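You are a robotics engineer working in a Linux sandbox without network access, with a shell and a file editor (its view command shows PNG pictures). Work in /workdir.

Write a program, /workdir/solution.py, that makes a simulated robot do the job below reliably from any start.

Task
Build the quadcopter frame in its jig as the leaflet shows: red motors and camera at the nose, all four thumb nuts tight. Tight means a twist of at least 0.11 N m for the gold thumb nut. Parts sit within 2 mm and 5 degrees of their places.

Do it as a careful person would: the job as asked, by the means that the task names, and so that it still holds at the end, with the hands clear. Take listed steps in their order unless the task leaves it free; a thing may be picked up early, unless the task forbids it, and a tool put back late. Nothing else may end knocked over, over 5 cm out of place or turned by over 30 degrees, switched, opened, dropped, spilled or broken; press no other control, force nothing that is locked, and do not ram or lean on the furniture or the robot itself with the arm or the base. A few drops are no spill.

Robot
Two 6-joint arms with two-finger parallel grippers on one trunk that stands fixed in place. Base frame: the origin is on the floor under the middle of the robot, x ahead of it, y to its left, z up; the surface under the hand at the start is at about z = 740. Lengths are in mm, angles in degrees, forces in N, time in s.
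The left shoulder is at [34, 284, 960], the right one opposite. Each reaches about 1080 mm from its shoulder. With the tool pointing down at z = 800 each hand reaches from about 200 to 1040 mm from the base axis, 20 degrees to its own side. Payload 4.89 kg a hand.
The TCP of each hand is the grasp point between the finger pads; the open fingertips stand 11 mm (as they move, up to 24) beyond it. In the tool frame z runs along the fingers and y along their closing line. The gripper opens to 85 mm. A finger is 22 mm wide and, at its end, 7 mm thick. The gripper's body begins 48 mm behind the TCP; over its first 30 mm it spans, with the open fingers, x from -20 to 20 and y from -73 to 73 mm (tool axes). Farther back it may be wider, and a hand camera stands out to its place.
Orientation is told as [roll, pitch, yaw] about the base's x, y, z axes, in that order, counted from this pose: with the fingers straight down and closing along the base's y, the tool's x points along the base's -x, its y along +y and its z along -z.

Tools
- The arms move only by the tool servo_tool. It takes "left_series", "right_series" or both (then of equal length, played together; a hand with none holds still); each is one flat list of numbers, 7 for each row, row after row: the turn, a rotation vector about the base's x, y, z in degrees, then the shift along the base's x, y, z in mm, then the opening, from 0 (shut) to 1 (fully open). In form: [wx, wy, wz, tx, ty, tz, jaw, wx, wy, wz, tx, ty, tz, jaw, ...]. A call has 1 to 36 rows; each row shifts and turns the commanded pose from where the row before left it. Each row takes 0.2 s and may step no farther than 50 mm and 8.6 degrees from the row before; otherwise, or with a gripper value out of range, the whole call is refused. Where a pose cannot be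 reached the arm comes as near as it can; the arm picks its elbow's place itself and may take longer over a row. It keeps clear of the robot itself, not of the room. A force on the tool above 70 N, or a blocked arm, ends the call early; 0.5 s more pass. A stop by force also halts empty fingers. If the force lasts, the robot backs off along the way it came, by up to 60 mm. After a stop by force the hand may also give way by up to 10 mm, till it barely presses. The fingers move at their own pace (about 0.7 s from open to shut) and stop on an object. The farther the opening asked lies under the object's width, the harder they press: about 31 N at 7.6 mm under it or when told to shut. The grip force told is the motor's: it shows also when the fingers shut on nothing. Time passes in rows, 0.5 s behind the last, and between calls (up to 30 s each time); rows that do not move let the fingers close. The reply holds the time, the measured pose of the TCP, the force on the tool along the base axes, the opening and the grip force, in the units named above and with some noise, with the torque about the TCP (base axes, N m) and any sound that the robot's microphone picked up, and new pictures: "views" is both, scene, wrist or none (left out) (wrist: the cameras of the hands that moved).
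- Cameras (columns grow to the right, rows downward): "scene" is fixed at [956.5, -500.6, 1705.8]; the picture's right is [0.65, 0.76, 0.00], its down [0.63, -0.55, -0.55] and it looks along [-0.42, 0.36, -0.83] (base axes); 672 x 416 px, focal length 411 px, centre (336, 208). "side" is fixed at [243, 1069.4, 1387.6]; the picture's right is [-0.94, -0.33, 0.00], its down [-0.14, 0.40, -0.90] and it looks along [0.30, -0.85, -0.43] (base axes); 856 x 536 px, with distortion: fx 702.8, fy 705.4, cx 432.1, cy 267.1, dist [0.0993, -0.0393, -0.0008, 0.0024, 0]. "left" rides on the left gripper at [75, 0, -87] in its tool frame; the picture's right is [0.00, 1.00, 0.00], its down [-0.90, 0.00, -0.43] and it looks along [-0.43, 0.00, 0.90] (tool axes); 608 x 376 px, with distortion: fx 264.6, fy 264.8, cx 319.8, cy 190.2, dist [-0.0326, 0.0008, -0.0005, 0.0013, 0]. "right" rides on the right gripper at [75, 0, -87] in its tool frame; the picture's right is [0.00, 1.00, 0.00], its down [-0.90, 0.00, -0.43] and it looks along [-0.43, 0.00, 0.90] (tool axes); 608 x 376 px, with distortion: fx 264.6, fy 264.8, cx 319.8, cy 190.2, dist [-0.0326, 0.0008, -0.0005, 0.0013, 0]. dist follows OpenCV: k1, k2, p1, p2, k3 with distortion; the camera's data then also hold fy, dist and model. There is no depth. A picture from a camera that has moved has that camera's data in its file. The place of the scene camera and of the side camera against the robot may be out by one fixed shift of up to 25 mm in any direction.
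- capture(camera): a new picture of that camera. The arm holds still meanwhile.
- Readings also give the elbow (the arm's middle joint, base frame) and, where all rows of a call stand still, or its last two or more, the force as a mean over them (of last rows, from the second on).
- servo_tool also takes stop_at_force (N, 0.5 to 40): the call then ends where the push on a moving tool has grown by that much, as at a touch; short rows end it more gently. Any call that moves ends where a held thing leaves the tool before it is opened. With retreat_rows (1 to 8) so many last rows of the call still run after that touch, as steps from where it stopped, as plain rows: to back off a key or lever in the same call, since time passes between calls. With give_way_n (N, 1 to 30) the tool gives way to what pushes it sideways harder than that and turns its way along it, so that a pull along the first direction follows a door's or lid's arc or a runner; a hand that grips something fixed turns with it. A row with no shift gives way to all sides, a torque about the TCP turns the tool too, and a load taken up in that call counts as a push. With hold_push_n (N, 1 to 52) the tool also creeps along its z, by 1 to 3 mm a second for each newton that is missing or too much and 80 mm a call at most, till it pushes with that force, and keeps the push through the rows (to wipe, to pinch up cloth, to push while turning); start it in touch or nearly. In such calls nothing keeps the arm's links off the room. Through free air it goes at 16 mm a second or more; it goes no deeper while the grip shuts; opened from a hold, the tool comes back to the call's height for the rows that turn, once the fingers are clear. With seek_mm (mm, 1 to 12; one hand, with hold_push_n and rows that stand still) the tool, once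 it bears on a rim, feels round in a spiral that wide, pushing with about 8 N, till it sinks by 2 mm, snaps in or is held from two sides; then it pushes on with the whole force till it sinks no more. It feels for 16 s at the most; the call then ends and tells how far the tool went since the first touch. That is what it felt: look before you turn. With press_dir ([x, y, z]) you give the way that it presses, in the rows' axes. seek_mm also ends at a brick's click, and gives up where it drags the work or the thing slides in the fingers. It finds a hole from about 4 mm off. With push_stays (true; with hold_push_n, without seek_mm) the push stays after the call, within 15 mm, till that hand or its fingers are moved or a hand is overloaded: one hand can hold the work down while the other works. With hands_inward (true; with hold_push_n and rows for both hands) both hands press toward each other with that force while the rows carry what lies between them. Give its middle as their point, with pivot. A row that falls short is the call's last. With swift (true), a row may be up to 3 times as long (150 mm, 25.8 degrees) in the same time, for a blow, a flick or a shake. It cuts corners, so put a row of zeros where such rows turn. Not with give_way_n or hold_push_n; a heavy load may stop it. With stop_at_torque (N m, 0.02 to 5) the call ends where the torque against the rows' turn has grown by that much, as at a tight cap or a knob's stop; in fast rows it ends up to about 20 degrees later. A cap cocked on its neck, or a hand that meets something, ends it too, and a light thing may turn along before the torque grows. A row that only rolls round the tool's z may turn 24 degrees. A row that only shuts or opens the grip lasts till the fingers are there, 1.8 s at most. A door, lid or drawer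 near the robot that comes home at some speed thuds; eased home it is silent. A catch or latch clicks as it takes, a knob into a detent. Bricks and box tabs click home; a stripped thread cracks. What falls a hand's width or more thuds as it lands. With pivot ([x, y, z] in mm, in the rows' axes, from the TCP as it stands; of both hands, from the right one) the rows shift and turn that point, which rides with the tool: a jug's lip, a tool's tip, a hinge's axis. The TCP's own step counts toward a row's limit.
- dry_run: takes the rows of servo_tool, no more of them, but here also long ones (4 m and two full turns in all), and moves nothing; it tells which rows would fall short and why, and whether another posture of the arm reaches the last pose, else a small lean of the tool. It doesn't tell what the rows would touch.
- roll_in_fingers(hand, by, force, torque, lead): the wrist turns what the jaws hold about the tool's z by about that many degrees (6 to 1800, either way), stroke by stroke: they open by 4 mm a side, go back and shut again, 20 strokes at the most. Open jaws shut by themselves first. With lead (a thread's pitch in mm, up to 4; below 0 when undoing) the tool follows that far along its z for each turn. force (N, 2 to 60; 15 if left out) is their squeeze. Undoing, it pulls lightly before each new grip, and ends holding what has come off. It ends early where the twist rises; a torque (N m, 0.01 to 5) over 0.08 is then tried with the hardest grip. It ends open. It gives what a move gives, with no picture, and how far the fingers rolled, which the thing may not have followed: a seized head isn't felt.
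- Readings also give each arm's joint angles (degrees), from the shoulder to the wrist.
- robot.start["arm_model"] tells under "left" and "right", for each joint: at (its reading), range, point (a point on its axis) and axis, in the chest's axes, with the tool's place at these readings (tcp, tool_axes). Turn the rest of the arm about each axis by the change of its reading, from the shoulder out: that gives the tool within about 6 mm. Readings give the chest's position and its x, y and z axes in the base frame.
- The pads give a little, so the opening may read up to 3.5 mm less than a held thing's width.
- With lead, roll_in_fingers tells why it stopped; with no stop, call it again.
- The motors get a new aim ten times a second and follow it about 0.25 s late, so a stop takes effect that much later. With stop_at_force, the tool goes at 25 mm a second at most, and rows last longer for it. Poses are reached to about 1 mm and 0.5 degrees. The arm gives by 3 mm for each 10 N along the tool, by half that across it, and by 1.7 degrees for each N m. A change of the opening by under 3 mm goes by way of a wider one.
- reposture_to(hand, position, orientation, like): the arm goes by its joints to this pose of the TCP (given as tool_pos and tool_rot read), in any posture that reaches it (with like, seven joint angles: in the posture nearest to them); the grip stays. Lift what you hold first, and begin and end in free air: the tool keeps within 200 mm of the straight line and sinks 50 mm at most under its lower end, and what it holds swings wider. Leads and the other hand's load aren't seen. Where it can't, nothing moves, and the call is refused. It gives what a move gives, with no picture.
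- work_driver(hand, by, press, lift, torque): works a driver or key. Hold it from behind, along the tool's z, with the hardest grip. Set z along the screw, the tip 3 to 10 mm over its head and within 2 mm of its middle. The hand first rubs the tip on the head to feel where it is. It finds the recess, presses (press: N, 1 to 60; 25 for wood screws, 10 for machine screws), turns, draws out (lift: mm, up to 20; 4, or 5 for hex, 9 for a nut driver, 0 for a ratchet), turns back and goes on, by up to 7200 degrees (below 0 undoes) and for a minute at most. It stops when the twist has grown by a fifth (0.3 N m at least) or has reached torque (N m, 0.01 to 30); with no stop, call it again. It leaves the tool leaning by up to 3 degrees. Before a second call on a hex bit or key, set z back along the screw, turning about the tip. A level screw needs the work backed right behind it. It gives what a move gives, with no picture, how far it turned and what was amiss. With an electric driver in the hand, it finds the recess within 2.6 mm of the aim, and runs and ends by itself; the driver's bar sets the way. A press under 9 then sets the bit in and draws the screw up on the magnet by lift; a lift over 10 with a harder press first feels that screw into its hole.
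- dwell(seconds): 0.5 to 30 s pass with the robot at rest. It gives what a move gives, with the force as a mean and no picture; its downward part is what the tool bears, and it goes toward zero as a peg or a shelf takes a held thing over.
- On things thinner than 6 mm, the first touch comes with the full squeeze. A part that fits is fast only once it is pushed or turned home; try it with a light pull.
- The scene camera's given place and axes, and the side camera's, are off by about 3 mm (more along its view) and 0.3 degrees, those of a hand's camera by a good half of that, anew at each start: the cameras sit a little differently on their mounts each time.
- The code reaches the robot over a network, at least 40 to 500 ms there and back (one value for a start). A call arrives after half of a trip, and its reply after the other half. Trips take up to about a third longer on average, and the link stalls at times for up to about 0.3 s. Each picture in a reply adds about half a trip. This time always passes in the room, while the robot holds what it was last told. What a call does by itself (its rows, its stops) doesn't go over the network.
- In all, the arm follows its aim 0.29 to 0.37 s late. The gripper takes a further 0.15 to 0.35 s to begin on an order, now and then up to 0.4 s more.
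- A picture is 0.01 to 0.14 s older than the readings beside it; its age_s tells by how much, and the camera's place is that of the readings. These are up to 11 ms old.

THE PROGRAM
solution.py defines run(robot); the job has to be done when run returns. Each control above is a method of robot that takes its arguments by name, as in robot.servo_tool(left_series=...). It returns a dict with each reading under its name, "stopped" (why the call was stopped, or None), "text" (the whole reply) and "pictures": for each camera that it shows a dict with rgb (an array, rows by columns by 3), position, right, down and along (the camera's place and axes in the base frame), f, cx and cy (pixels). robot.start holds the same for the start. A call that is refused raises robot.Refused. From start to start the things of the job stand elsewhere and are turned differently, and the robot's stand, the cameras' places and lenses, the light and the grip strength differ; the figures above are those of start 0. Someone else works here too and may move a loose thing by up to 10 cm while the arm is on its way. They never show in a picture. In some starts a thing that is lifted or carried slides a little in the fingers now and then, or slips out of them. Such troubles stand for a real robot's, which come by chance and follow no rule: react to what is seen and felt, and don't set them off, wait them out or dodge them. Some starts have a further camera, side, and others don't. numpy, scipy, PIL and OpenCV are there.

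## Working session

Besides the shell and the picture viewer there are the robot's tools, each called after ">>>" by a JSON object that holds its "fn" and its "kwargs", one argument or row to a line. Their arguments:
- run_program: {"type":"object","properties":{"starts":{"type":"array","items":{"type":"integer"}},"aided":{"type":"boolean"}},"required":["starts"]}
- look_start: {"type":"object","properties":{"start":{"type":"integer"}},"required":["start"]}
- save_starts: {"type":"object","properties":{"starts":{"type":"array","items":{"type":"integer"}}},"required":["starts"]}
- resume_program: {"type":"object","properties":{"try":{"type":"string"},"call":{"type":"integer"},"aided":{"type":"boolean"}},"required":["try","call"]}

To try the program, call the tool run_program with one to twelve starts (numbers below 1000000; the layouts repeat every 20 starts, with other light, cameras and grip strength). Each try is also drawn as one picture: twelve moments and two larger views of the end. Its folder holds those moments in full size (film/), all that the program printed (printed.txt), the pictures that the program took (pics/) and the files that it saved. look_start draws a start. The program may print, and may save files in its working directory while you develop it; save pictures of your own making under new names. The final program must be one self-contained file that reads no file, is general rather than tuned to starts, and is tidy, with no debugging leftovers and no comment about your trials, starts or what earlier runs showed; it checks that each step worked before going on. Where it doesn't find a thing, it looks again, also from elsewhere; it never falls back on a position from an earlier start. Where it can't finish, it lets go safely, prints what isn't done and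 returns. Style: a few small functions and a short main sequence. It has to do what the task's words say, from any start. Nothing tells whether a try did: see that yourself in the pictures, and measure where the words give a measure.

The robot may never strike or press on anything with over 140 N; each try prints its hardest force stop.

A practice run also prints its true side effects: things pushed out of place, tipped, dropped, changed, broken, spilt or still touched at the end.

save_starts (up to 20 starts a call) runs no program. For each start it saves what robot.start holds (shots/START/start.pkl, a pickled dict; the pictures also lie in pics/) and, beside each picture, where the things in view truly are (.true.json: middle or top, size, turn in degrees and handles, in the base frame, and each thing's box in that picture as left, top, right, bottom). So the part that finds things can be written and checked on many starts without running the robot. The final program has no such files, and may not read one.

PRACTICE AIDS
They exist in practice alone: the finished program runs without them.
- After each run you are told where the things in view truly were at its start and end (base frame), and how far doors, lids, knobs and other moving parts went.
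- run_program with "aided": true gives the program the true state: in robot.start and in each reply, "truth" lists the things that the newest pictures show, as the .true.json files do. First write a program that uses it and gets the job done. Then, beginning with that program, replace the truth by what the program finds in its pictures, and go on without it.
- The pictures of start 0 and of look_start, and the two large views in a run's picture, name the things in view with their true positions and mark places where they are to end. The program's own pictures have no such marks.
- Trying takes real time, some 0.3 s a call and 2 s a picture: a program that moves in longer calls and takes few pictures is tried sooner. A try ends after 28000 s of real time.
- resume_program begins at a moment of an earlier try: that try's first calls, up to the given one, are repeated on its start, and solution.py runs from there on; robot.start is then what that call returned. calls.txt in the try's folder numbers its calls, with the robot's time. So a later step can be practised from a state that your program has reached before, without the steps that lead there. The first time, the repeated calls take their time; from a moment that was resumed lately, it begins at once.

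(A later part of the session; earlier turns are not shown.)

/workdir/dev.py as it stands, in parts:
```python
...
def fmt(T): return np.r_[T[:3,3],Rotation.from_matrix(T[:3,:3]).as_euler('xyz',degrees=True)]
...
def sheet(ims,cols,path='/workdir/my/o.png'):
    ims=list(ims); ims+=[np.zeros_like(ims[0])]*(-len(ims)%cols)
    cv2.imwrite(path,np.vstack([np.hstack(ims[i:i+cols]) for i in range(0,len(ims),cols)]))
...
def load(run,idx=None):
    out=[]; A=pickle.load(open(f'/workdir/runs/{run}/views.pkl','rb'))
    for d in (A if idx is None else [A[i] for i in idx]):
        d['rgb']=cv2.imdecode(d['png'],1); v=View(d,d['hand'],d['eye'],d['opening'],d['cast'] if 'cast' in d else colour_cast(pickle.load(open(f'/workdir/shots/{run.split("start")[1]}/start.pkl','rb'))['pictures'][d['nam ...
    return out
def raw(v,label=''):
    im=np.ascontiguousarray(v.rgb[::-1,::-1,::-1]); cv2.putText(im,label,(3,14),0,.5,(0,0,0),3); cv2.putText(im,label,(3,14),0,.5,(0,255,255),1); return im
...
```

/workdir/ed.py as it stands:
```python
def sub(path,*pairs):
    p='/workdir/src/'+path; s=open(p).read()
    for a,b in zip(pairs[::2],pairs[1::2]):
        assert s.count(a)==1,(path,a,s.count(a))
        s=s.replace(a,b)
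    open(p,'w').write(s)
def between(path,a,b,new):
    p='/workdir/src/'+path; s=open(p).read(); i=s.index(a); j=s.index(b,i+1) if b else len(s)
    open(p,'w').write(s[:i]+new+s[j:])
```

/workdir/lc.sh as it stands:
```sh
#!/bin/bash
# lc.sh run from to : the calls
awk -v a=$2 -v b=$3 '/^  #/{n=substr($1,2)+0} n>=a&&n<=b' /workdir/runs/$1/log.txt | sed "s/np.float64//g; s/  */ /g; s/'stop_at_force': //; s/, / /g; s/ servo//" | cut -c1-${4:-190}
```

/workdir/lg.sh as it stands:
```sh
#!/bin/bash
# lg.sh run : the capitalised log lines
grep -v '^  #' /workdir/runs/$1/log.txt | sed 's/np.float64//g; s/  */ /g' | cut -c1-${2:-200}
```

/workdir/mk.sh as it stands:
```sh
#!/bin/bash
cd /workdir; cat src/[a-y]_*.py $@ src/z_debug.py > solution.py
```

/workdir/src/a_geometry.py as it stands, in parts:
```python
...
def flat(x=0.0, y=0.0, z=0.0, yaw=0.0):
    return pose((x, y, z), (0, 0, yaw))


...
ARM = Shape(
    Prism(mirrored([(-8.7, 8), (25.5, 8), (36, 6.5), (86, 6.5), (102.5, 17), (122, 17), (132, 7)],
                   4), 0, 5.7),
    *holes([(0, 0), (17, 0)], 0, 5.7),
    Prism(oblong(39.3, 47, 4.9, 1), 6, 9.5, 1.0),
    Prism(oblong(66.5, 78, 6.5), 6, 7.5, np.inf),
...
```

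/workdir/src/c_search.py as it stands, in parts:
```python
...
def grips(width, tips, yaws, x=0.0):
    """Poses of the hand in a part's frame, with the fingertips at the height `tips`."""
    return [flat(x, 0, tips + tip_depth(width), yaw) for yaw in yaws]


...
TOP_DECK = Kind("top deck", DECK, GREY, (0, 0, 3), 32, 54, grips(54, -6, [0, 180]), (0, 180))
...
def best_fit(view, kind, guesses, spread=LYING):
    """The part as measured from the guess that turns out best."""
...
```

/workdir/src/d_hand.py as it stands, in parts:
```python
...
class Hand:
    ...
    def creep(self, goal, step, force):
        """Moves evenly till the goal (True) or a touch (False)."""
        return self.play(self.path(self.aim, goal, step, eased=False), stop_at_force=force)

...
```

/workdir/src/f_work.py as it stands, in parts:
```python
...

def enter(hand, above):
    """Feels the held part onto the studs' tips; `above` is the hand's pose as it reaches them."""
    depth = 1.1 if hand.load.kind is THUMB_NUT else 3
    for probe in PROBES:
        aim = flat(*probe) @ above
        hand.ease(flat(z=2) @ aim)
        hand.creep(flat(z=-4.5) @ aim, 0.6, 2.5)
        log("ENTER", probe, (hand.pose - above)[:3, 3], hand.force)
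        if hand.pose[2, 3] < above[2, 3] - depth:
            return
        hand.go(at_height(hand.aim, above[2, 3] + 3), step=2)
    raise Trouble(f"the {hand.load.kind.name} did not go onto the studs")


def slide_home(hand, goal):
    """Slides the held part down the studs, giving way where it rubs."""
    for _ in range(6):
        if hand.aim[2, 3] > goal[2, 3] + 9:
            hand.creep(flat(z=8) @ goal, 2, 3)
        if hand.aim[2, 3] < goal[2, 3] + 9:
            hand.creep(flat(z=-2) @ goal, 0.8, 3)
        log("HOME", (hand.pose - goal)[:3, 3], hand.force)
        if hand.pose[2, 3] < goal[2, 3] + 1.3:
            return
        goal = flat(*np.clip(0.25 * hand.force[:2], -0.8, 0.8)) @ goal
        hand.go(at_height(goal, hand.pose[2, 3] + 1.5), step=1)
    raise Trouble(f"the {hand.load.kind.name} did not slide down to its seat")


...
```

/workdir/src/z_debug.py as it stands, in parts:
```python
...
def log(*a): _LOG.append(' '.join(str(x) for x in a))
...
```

>>> {"fn": "run_program", "kwargs": {
  "starts": [0],
  "aided": true
}}

```text
start 0: the program ran to its end; ended at 651 s after 337 calls; force stops 0; side effects: air deck is still touched; picture: runs/010_start0/film.png
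truly, at the start (base frame, mm): red motor arm middle [569.0, 144.0, 760.0], turned -2.0 degrees; red motor arm middle [532.0, -301.0, 760.0], turned 0.0 degrees; blue motor arm middle [613.0, -240.0, 760.0], turned 6.0 degrees; blue motor arm middle [507.0, 217.0, 760.0], turned -3.0 degrees; flight stack plate middle [612.0, 338.0, 751.0], turned 62.0 degrees; green camera mount middle [800.0, 232.0, 753.0], turned -68.0 degrees; orange tail mount middle [589.0, -558.0, 753.0], turned -50.0 degrees; top deck middle [489.0, -404.0, 756.0], turned -128.0 degrees; gold thumb nut middle [833.0, 315.0, 746.0], turned -117.0 degrees; gold thumb nut middle [652.0, 217.0, 746.0], turned -56.0 degrees; gold thumb nut middle [666.0, -454.0, 746.0], turned 130.0 degrees; gold thumb nut middle [657.0, -547.0, 746.0], turned 166.0 degrees; plate rest middle [489.0, -404.0, 747.0], turned -128.0 degrees; bottom plate middle [578.0, -60.0, 783.0], turned -90.0 degrees
truly, at the end (base frame, mm): red motor arm middle [500.0, 8.0, 783.0], turned 130.0 degrees; red motor arm middle [500.0, -128.0, 783.0], turned -130.0 degrees; blue motor arm middle [656.0, -127.0, 783.0], turned -50.0 degrees; blue motor arm middle [655.0, 7.0, 783.0], turned 50.0 degrees; flight stack plate middle [578.0, -59.0, 780.0], turned 90.0 degrees; green camera mount middle [529.0, -59.0, 784.0], turned -90.0 degrees; orange tail mount middle [627.0, -60.0, 784.0], turned -90.0 degrees; top deck middle [579.0, -63.0, 812.0], turned -90.0 degrees; gold thumb nut middle [833.0, 315.0, 746.0], turned -117.0 degrees; gold thumb nut middle [652.0, 217.0, 746.0], turned -56.0 degrees; gold thumb nut middle [666.0, -454.0, 746.0], turned 130.0 degrees; gold thumb nut middle [657.0, -547.0, 746.0], turned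 166.0 degrees; bottom plate middle [578.0, -60.0, 783.0], turned -90.0 degrees; leaflet middle [918.0, -128.0, 873.0], turned -102.0 degrees; plate rest middle [489.0, -404.0, 747.0], turned -128.0 degrees
Trying again: the top deck did not go onto the studs.
Traceback (most recent call last):
  File "solution.py", line 1038, in run
    try: _run(_Spy(robot))
         ~~~~^^^^^^^^^^^^^
  File "solution.py", line 1003, in run
    fit_part(bench, kind, seat)
    ~~~~~~~~^^^^^^^^^^^^^^^^^^^
  File "solution.py", line 977, in fit_part
    install(bench, hand, seat)
    ~~~~~~~^^^^^^^^^^^^^^^^^^^
  File "solution.py", line 956, in install
    enter(hand, rise @ goal)
    ~~~~~^^^^^^^^^^^^^^^^^^^
  File "solution.py", line 915, in enter
    raise Trouble(f"the {hand.load.kind.name} did not go onto the studs")
<run_path>.Trouble: the top deck did not go onto the studs
```

```bash
cd /workdir && ./lg.sh $(ls -t runs | head -1) 330 | grep -v '^GRIP\|^SEEN'
```

```text
CAL [577.94 -59.91 739.95 0. 0. -0.08] [ 0.08 -0.44 -1.45 -0.25 -0.01 -0.08] [(0.93), (0.93), (0.94), (0.95), (0.93), (0.94)]
CAL [577.89 -59.9 739.95 0. 0. 0.05] [-0.33 -1.8 -1.76 -0.18 -0. -0.12] [(0.95), (0.93), (0.95), (0.97), (0.94), (0.94)]
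LOOSE 12 ['red 0.97', 'thum 0.98', 'tail 0.99', 'top 1.00', 'thum 0.98', 'red 0.97', 'blue 0.90', 'blue 0.99', 'flig 0.99', 'thum 0.92', 'thum 1.00', 'came 0.99']
HELD0 [-0.09 1.18 -0.38 -0.3 -0. -0.01]
HELD [ 0.53 0.04 -0. -0. 0. 0.01] 0.93 free [ 1.29 0.38 -1.42 -0.71 2.11 0.16] 0.9
HELD [-0.28 0.06 -0. -0. 0. 0.01] 0.88 free [ 0.15 0.08 -0.86 0.47 -0.13 0.32] 0.83
ENTER (0, 0) [-0.03 0.41 -4.11] [ 0.3 -0.9 -0.3]
HOME [ 0.07 0.11 -0.11] [ 0.6 -0.4 -0.8]
PLACED red motor arm [ 0.51 -0.6 -0. -0. 0. 0.41] 0.79 free [ 0.81 -0.61 -3.02 -1.34 -1.73 0.29] 0.8
HELD0 [ 0.99 0.28 -0.97 0.3 -0.2 0.09]
HELD [ 0.39 0.23 0. -0. 0. -0. ] 0.98 free [ 1.24 0.42 -1.43 -0.56 2.24 -0.01] 0.95
HELD [-0.13 0.04 -0. 0. 0. -0. ] 0.77 free [ 0.6 0.13 -1.93 -0.68 -0.47 -0.34] 0.84
ENTER (0, 0) [ 0.69 0.34 -5.7 ] [ 0. 0.2 -0.1]
HOME [-0.01 0.34 0. ] [ 0.7 0.2 -0.3]
PLACED blue motor arm [ 0.22 0.09 -0. -0. -0. -0.22] 0.86 free [ 0.87 0.16 -2.81 0.43 -1.68 -0.21] 0.76
HELD0 [-0.66 -1.16 0.24 -0.2 0.3 -0.06]
HELD [ 0.62 0.38 -0.01 0. 0. -0.02] 0.92 free [ 1.4 0.41 -1.62 -0.98 1.8 -0.45] 0.98
HELD [-0.27 -0.09 0. 0. 0. -0.02] 0.81 free [ 0.86 -0.26 -2.39 -0.47 0.23 -0.56] 0.85
ENTER (0, 0) [-0.08 -0.38 -3.3 ] [-0.4 -0.7 0.3]
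HOME [ 0.92 -0.78 0.1 ] [ 0.3 -0.8 0.8]
PLACED red motor arm [ 0.78 0.63 -0. -0. 0. -0.27] 0.82 free [ 1.19 0.53 -2.97 -0.2 -1.89 -0.24] 0.83
HELD0 [-0.1 -0.1 0.33 0. -0. 0.24]
HELD [ 0.13 0.33 -0. 0. 0. -0.01] 0.97 free [ 0.79 0.61 -1.06 -1.41 1.82 -0.32] 0.98
HELD [-0.14 -0.06 -0. 0. 0. -0.01] 0.83 free [ 0.24 -0.25 -1.09 0.17 -0.94 -0.23] 0.84
ENTER (0, 0) [ 0.1 1. -4.7] [-0.5 -0.5 -1.1]
HOME [ 0.5 0.4 -0.1] [ 1. 1.2 -0.1]
PLACED blue motor arm [-0.47 0.67 0. 0. -0. 0.03] 0.79 free [ 0.61 0.8 -3.42 0.24 -1.79 -0.1 ] 0.76
HELD0 [-0. 0.44 0.62 0.2 0.2 0.36]
HELD [-0.17 0.07 0. -0. 0. 0. ] 0.8 free [ 1.01 0.21 -1.33 -0.29 3.78 0.05] 0.92
HELD [ 0.15 0.01 -0. -0. 0. 0.01] 0.83 free [ 1.23 0.16 -1.45 -0.06 2.93 0.23] 0.94
ENTER (0, 0) [-0.01 -1.1 -4.49] [ 0.1 -0.4 0.5]
HOME [-0.61 -1. 21.61] [ 0.5 -0.4 -0.1]
HOME [ 0.86 -0.1 0.01] [-0.2 0. 0.4]
PLACED flight stack [ 1.06 -0.17 -0. 0. -0. 0.26] 0.62 free [ 1.62 0.02 -1.42 0.68 0.06 0.57] 0.64
HELD0 [ 1.68 0.71 -0.2 -0.2 -0.2 -0.21]
HELD [-0.05 0.15 -0. -0. -0. -0.03] 0.89 free [-0.09 0.16 0.01 -0.17 -0.23 -0.12] 0.91
HELD [-0.19 0.23 -0. 0. -0. -0.56] 0.77 free [-0.01 0.38 -0.29 -0.77 -0.58 -1.07] 0.79
ENTER (0, 0) [-0.46 0.32 -5. ] [-0.5 -1. 1. ]
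HOME [-0.56 -0.08 -0.1 ] [ 0.3 -0.1 1.1]
PLACED camera mount [ 0.23 0.42 0. -0. 0. 0.39] 0.75 free [ 0.75 0.43 1.66 -0.1 0.71 0.39] 0.79
HELD0 [-1.71 -0.25 -0.1 -0.1 -0.1 -0.07]
HELD [ 0.48 0.03 0. 0. 0. -0.27] 0.86 free [ 1.11 0.22 -0.8 -0.08 0.48 -0.27] 0.88
HELD [-0.09 0.17 -0. 0. 0. -0.02] 0.74 free [ 2.73 0.28 -1.91 -0.61 4.46 -0.34] 0.75
ENTER (0, 0) [ 0.05 0.62 -4.8 ] [ 0.2 0.9 -0.6]
HOME [ 0.25 0.52 19.4 ] [-0.3 1.3 -0.2]
HOME [0.42 0.89 6.9 ] [-0.1 -0.5 0.2]
HOME [-0.45 0.42 0.2 ] [ 0.1 0.2 -0.1]
PLACED tail mount [-0.13 0.3 0. 0. 0. 0.07] 0.83 free [-0.89 0.24 1.67 -0.19 0.11 0.05] 0.85
HELD0 [ 1.18 -0.06 -0.01 -0.2 0.2 -0.07]
HELD [-0.14 0.14 0. 0. 0. -0. ] 0.95 free [-0.26 0.09 0.43 0.31 -0.22 0.06] 0.95
HELD [ 0.63 0.03 -0. 0. 0. -0. ] 0.87 free [ 0.83 -0.03 -0.6 0.23 1.75 0.01] 0.88
ENTER (0, 0) [-0.27 0.12 -0.5 ] [0. 0.5 0.3]
ENTER (0, 0) [-0.17 -0.08 -1.3 ] [ 1.2 0. -0.8]
ENTER ((1.3), (0.0)) [ 1.13 0.62 -1.5 ] [ 0.1 -0.3 -0.3]
ENTER ((-1.3), (1.5920408388915593e-16)) [-1.27 -0.78 0.3 ] [0. 0.1 0.3]
ENTER ((0.6500000000000001), (1.12583302491977)) [-0.47 1.32 -0.2 ] [ 0.8 -0.4 1.2]
ENTER ((-0.6500000000000006), (-1.1258330249197699)) [-0.07 0.12 -0.9 ] [1.6 0.5 0.3]
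ENTER ((-0.6499999999999997), (1.1258330249197703)) [-0.37 2.12 0.3 ] [0. 0.1 0.2]
ENTER ((0.6500000000000001), (-1.12583302491977)) [ 1.23 -1.48 0.4 ] [0.5 0.2 1. ]
ENTER ((2.5), (0.0)) [ 2.53 -0.88 0.6 ] [-0.4 0.2 0.2]
ENTER ((-2.5), (3.061616997868383e-16)) [-2.77 0.22 0.5 ] [-0.5 0. 0.2]
ENTER ((1.2500000000000002), (2.1650635094610964)) [2.33 1.62 0.8 ] [0.5 0.6 0.6]
ENTER ((-1.250000000000001), (-2.165063509461096)) [-0.67 -2.08 0.5 ] [-0.3 0.6 0.5]
ENTER ((-1.2499999999999996), (2.165063509461097)) [-0.47 1.92 0.6 ] [0.1 0. 0.2]
ENTER ((1.2500000000000002), (-2.1650635094610964)) [ 1.13 -2.18 0.4 ] [-0.7 0. 0.2]
TROUBLE the top deck did not go onto the studs
Traceback (most recent call last):
 File "solution.py", line 1038, in run
 try: _run(_Spy(robot))
 ~~~~^^^^^^^^^^^^^
 File "solution.py", line 1003, in run
 fit_part(bench, kind, seat)
 ~~~~~~~~^^^^^^^^^^^^^^^^^^^
 File "solution.py", line 977, in fit_part
 install(bench, hand, seat)
 ~~~~~~~^^^^^^^^^^^^^^^^^^^
 File "solution.py", line 956, in install
 enter(hand, rise @ goal)
 ~~~~~^^^^^^^^^^^^^^^^^^^
 File "solution.py", line 915, in enter
 raise Trouble(f"the {hand.load.kind.name} did not go onto the studs")
<run_path>.Trouble: the top deck did not go onto the studs

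cpu 17.991540501
```

```bash
cd /workdir && ./lc.sh 010_start0 255 282 230 | grep -v ' n4 '; python - <<'EOF'
from dev import *
V=load('010_start0',[-6,-3,-2,-1]); J=flat(577.94,-59.91,739.95,-.08)
for v in V[1:]:
    for y in (0,180):
        p=best_fit(v,TOP_DECK,[v.hand@inv(TOP_DECK.grips[0])@flat(yaw=y)],(3,3,.02,.02,.02,3)); print(fmt(v.hand),fmt(inv(v.hand)@p.where),p.support)
sheet([raw(V[0]),raw(V[2]),raw(V[3])],3)
EOF
```

```text
 #257 516.0 r n11 d[ 0.16 -0.23 -6.18] j0 {2.5} -> [576.0 -60.0 819.4] [0.0 0.0 -0.1] F [0.0 0.5 0.3] M [0.01 0.02 -0.02] w 53.9 30.6 stopped in row 10 (right hand): the force on the tool changed by as much as was asked; the 
ENTER (0 0) [-0.27 0.12 -0.5 ] [0. 0.5 0.3]
 #262 525.0 r n11 d[ 0.07 -0.1 -6. ] j0 {2.5} -> [576.1 -60.2 818.6] [0.4 -0.4 0.0] F [1.2 0.0 -0.8] M [0.0 0.0 0.03] w 53.9 30.6 stopped in row 9 (right hand): the force on the tool changed by as much as was asked; the 
ENTER (0 0) [-0.17 -0.08 -1.3 ] [ 1.2 0. -0.8]
 #263 526.9 r n5 d[0. 0. 4.31] j0 -> [576.5 -59.8 823.9] [0.4 -0.3 -0.1] F [0.3 0.2 -0.4] M [0.01 -0.03 0.03] w 53.9 30.4 
 #267 533.8 r n11 d[-0.24 -0.01 -6.41] j0 {2.5} -> [577.4 -59.5 818.4] [0.0 0.0 -0.1] F [0.1 -0.3 -0.3] M [0.0 0.0 0.0] w 53.9 31.0 stopped in row 7 (right hand): the force on the tool changed by as much as was asked; the 
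ENTER ((1.3) (0.0)) [ 1.13 0.62 -1.5 ] [ 0.1 -0.3 -0.3]
 #268 535.7 r n5 d[0. 0. 4.5] j0 -> [576.8 -59.1 823.9] [0.0 0.0 -0.1] F [0.0 0.2 -0.1] M [0.02 0.01 0.01] w 53.9 30.9 
 #273 544.3 r n12 d[-0.11 -0.01 -6.63] j0 {2.5} -> [575.0 -60.9 820.2] [0.4 -0.3 -0.1] F [0.0 0.1 0.3] M [0.01 0.02 0.0] w 53.9 30.4 stopped in row 7 (right hand): the force on the tool changed by as much as was asked; the 
ENTER ((-1.3) (1.5920408388915593e-16)) [-1.27 -0.78 0.3 ] [0. 0.1 0.3]
 #281 558.1 r n12 d[ 0.14 -0.18 -6.86] j0 {2.5} -> [575.8 -58.8 819.7] [0.4 -0.4 0.0] F [0.8 -0.4 1.2] M [0.0 -0.01 -0.01] w 53.9 30.6 stopped in row 8 (right hand): the force on the tool changed by as much as was asked; the 
ENTER ((0.6500000000000001) (1.12583302491977)) [-0.47 1.32 -0.2 ] [ 0.8 -0.4 1.2]
[ 489.9  -403.6   782.1     0.11   -0.15  -38.35] [  1.04   0.12 -13.95  -0.     0.    -0.03] 0.9534883720930233
[ 489.9  -403.6   782.1     0.11   -0.15  -38.35] [  1.03   0.12 -13.95   0.    -0.   179.97] 0.9593023255813954
[578.2  -59.8  830.2    0.39  -0.34  -0.09] [  1.68   0.17 -13.95   0.     0.     0.  ] 0.8654970760233918
[578.2  -59.8  830.2    0.39  -0.34  -0.09] [   1.67    0.17  -13.95   -0.     -0.   -179.98] 0.8654970760233918
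[578.1  -62.9  823.4    0.07  -0.35  -0.09] [  1.67   0.17 -13.95  -0.     0.    -0.03] 0.8947368421052632
[578.1  -62.9  823.4    0.07  -0.35  -0.09] [  1.67   0.16 -13.95  -0.    -0.   179.98] 0.8830409356725146
```

View /workdir/my/o.png

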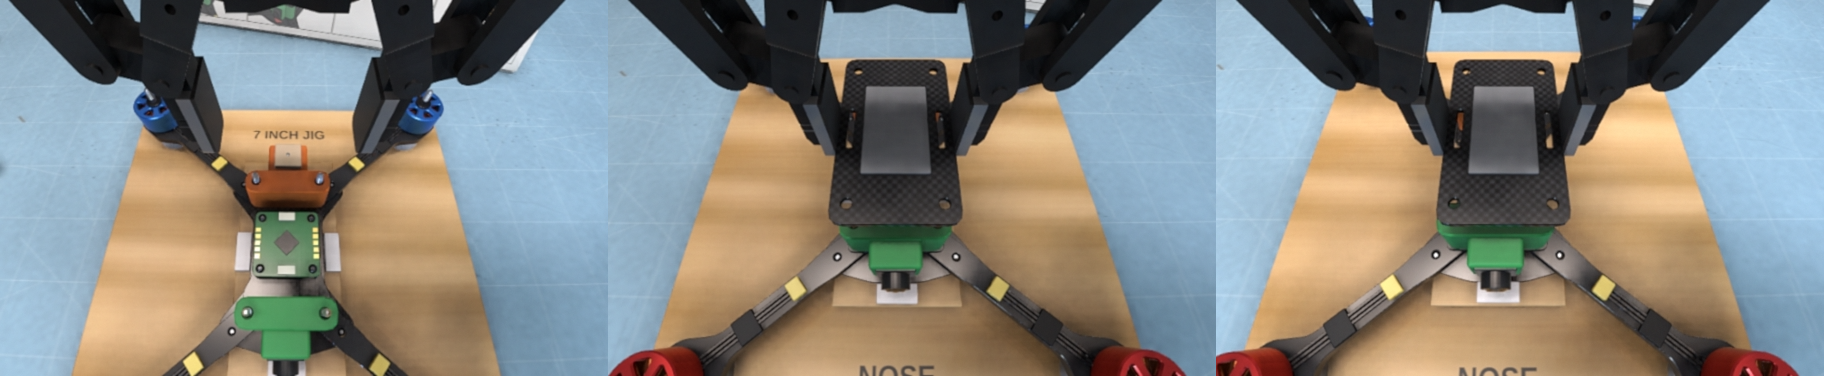

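```bash
cd /workdir && python - <<'EOF'
from ed import *
sub('f_work.py',"hand.creep(flat(z=-4.5) @ aim, 0.6, 2.5)","hand.creep(flat(z=-4.5) @ aim, 0.6, push_for(hand.load.kind))",
"goal, 2, 3)","goal, 2, push_for(hand.load.kind))","goal, 0.8, 3)","goal, 0.8, push_for(hand.load.kind))",
"def enter(",'''def push_for(kind):
    """The most force for a held part. An arm is held far from its hole and would tip."""
    return 3.5 if kind.shape is ARM else 8


def enter(''','log("ENTER", probe,','log("ENTER", np.array(probe),')
EOF
./mk.sh; python -c "import solution"
```

```text
(no output)
```

>>> {"fn": "run_program", "kwargs": {
  "starts": [0],
  "aided": true
}}

```text
start 0: the program ran to its end; ended at 954 s after 353 calls; force stops 0; side effects: none; picture: runs/011_start0/film.png
truly, at the start (base frame, mm): red motor arm middle [569.0, 144.0, 760.0], turned -2.0 degrees; red motor arm middle [532.0, -301.0, 760.0], turned 0.0 degrees; blue motor arm middle [613.0, -240.0, 760.0], turned 6.0 degrees; blue motor arm middle [507.0, 217.0, 760.0], turned -3.0 degrees; flight stack plate middle [612.0, 338.0, 751.0], turned 62.0 degrees; green camera mount middle [800.0, 232.0, 753.0], turned -68.0 degrees; orange tail mount middle [589.0, -558.0, 753.0], turned -50.0 degrees; top deck middle [489.0, -404.0, 756.0], turned -128.0 degrees; gold thumb nut middle [833.0, 315.0, 746.0], turned -117.0 degrees; gold thumb nut middle [652.0, 217.0, 746.0], turned -56.0 degrees; gold thumb nut middle [666.0, -454.0, 746.0], turned 130.0 degrees; gold thumb nut middle [657.0, -547.0, 746.0], turned 166.0 degrees; plate rest middle [489.0, -404.0, 747.0], turned -128.0 degrees; bottom plate middle [578.0, -60.0, 783.0], turned -90.0 degrees
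truly, at the end (base frame, mm): red motor arm middle [500.0, 7.0, 783.0], turned 130.0 degrees; red motor arm middle [500.0, -127.0, 783.0], turned -131.0 degrees; blue motor arm middle [656.0, -127.0, 783.0], turned -49.0 degrees; blue motor arm middle [656.0, 7.0, 783.0], turned 50.0 degrees; flight stack plate middle [578.0, -60.0, 780.0], turned 90.0 degrees; green camera mount middle [529.0, -61.0, 784.0], turned -90.0 degrees; orange tail mount middle [627.0, -60.0, 784.0], turned -90.0 degrees; top deck middle [577.0, -60.0, 800.0], turned -90.0 degrees; gold thumb nut middle [540.0, -41.0, 808.0], turned -117.0 degrees; gold thumb nut middle [616.0, -40.0, 808.0], turned -55.0 degrees; gold thumb nut middle [540.0, -81.0, 808.0], turned -159.0 degrees; gold thumb nut middle [616.0, -80.0, 808.0], turned -118.0 degrees; plate rest middle [489.0, -404.0, 747.0], turned -128.0 degrees
```

```bash
cd /workdir && ./lg.sh $(ls -t runs | head -1) 330 | grep -v '^GRIP\|^SEEN' | awk '/PLACED tail/{p=1} p||/^ENTER|^HOME/'; grep roll_ runs/$(ls -t runs | head -1)/log.txt
```

```text
ENTER [0 0] [ 0.71 0.88 -4.01] [-1. -1.2 -0.3]
HOME [0.01 0.78 0.09] [-0.3 -0.9 0.2]
ENTER [0 0] [-0.48 0.1 -5.1 ] [ 0.5 -0.2 -1.7]
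HOME [-0.18 -0.2 0.2 ] [-0.8 0.4 0.9]
ENTER [0 0] [-0.44 0.39 -4.1 ] [ 0. -0.8 -0.6]
HOME [0.16 0.29 0.1 ] [1.1 0.1 0.6]
ENTER [0 0] [ 0.53 0.39 -4.5 ] [-0.7 -0.7 -1.1]
HOME [ 0.53 0.89 -0. ] [ 0.3 -1. 0.1]
ENTER [0 0] [-0.55 0.46 -4.29] [ 1. 0.3 -0.8]
HOME [-1.05 0.26 -0.09] [0.3 1.4 4.6]
ENTER [0 0] [ 0.12 0.69 -4.8 ] [-0.6 -0.1 0.5]
HOME [0.42 0.29 0.1 ] [-1.3 1.2 6.3]
ENTER [0 0] [-0.58 -0.41 -4.5 ] [-0.2 -0.1 -0.1]
HOME [-0.08 -0.11 0.3 ] [0. 0.3 1. ]
PLACED tail mount [ 0.15 -0.71 0. 0. 0. -0.16] 0.89 free [-0.54 -0.59 1.62 0.58 -0.02 0.1 ] 0.87
HELD0 [ 0.65 -1.02 -0.8 -0. 0.21 -0.06]
HELD [-0.25 0.14 0. -0. 0. -0. ] 0.94 free [-0.32 0.24 0.22 -0.42 -0.09 -0.06] 0.93
HELD [ 0.44 0.01 -0. -0. 0. 0. ] 0.86 free [ 0.56 -0.01 -0.27 0.11 0.9 0.07] 0.86
ENTER [0 0] [ 0.85 -0.29 -4.5 ] [-0.4 0.1 -0.8]
HOME [0.85 0.21 0.4 ] [-0.7 0.3 4. ]
PLACED top deck [ 0.59 0.25 -0. -0. 0. 0.06] 0.86 free [ 0.69 0.24 0.1 -0.01 0.72 0.06] 0.85
HELD0 [ 1.05 0.98 -0.12 -0.1 0.4 0.1 ]
HELD [ 0.53 0.13 -0. 0. 0. -0. ] 0.91 free [ 2.72 -0.32 -2.05 1.13 2.12 0.01] 0.97
HELD [-0.18 0.07 0. 0. 0. -0. ] 0.83 free [ 1.51 -0.05 -1.26 0.46 2.06 0. ] 0.93
ENTER [0 0] [ 0.01 0.38 -2.3 ] [ 1.6 -1.9 4. ]
ROLL ['t: 612.7', 'fingers rolled: 1050.0', 'strokes: 7']
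PLACED thumb nut [-1.67 -0.6 0. 0. -0. 0. ] 0.95 free [-1.26 -0.26 0.75 0.45 -1.29 -0.01] 0.93
HELD0 [-0.45 0.18 -0.71 0.1 -0.1 -0.2 ]
HELD [ 0.15 0.2 0. 0. 0. -0. ] 0.78 free [ 2.51 -0.24 -2.11 1.19 2.4 0.03] 0.94
HELD [-0.09 0.01 -0. 0. 0. 0. ] 0.83 free [ 1.8 -0.19 -1.21 0.52 2.89 0.02] 0.92
ENTER [0 0] [ 0.68 -0.42 -2. ] [-0.8 0.6 0.9]
ROLL ['t: 720.4', 'fingers rolled: 1040.0', 'strokes: 7']
PLACED thumb nut [-0.33 -1.43 0. 0. -0. 0. ] 0.91 free [-0.07 -1.04 0.95 0.39 0.05 0. ] 0.91
HELD0 [ 0.13 1.62 -0.51 0.1 -0. 0.3 ]
HELD [ 0.09 0.04 -0. -0. 0. 0. ] 0.9 free [ 1.69 0.26 -1.71 -0.7 1.32 -0.01] 0.92
HELD [-0.14 0.05 -0. 0. 0. -0. ] 0.87 free [ 1.62 -0.14 -1.32 0.57 2.25 0.02] 0.89
ENTER [0 0] [-0.27 -0.23 -2.1 ] [-0.5 0.8 7. ]
ROLL ['t: 831.9', 'fingers rolled: 1050.0', 'strokes: 7']
PLACED thumb nut [-1.96 -0.21 0. -0. -0. 0. ] 1.0 free [-0.68 -0.32 2.5 -0.66 -0.87 0.01] 1.0
HELD0 [ 0.75 -0.54 0.29 -0.2 -0.1 -0.1 ]
HELD [ 0.01 -0.08 -0. -0. 0. -0. ] 0.9 free [ 1.08 0.11 -1.2 -0.54 0.66 -0.01] 0.9
HELD [-0.09 0.1 -0. 0. -0. -0. ] 0.95 free [ 1.11 -0.04 -0.82 0.4 1.6 0. ] 0.95
ENTER [0 0] [-0.13 -0.68 -2.3 ] [ 1.6 -0.8 4.4]
ROLL ['t: 940.9', 'fingers rolled: 1050.0', 'strokes: 7']
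PLACED thumb nut [-1.93 -0.78 0. 0. -0. -0. ] 0.98 free [-1.94 -0.5 -0.02 1.65 0.04 0. ] 0.97
cpu 20.225230535999998
  #273 612.7 r roll_  {'hand': 'right', 'by': 1800, 'lead': 0.7, 'torque': 0.14} -> [615.7, -79.2, 830.2] [0.9, -0.5, -135.1] F [0.1, -0.8, 0.1] M [-0.01, 0.01, -0.02] w 22.3 0.1  {'fingers rolled': 1050.0, 'strokes': 7}
  #298 720.4 r roll_  {'hand': 'right', 'by': 1800, 'lead': 0.7, 'torque': 0.14} -> [540.6, -80.1, 830.6] [-0.5, -0.9, -125.1] F [0.4, -0.3, -0.2] M [0.02, 0.06, 0.01] w 22.6 0.0  {'fingers rolled': 1040.0, 'strokes': 7}
  #323 831.9 l roll_  {'hand': 'left', 'by': 1800, 'lead': 0.7, 'torque': 0.14} -> [615.3, -40.4, 831.9] [0.2, -0.4, 179.6] F [0.9, -1.2, -0.7] M [0.0, 0.01, 0.0] w 22.8 0.1  {'fingers rolled': 1050.0, 'strokes': 7}
  #347 940.9 l roll_  {'hand': 'left', 'by': 1800, 'lead': 0.7, 'torque': 0.14} -> [539.9, -40.8, 830.1] [-0.2, 0.5, -179.4] F [1.5, -0.9, -0.3] M [0.02, -0.01, 0.02] w 22.3 0.1  {'fingers rolled': 1050.0, 'strokes': 7}
```

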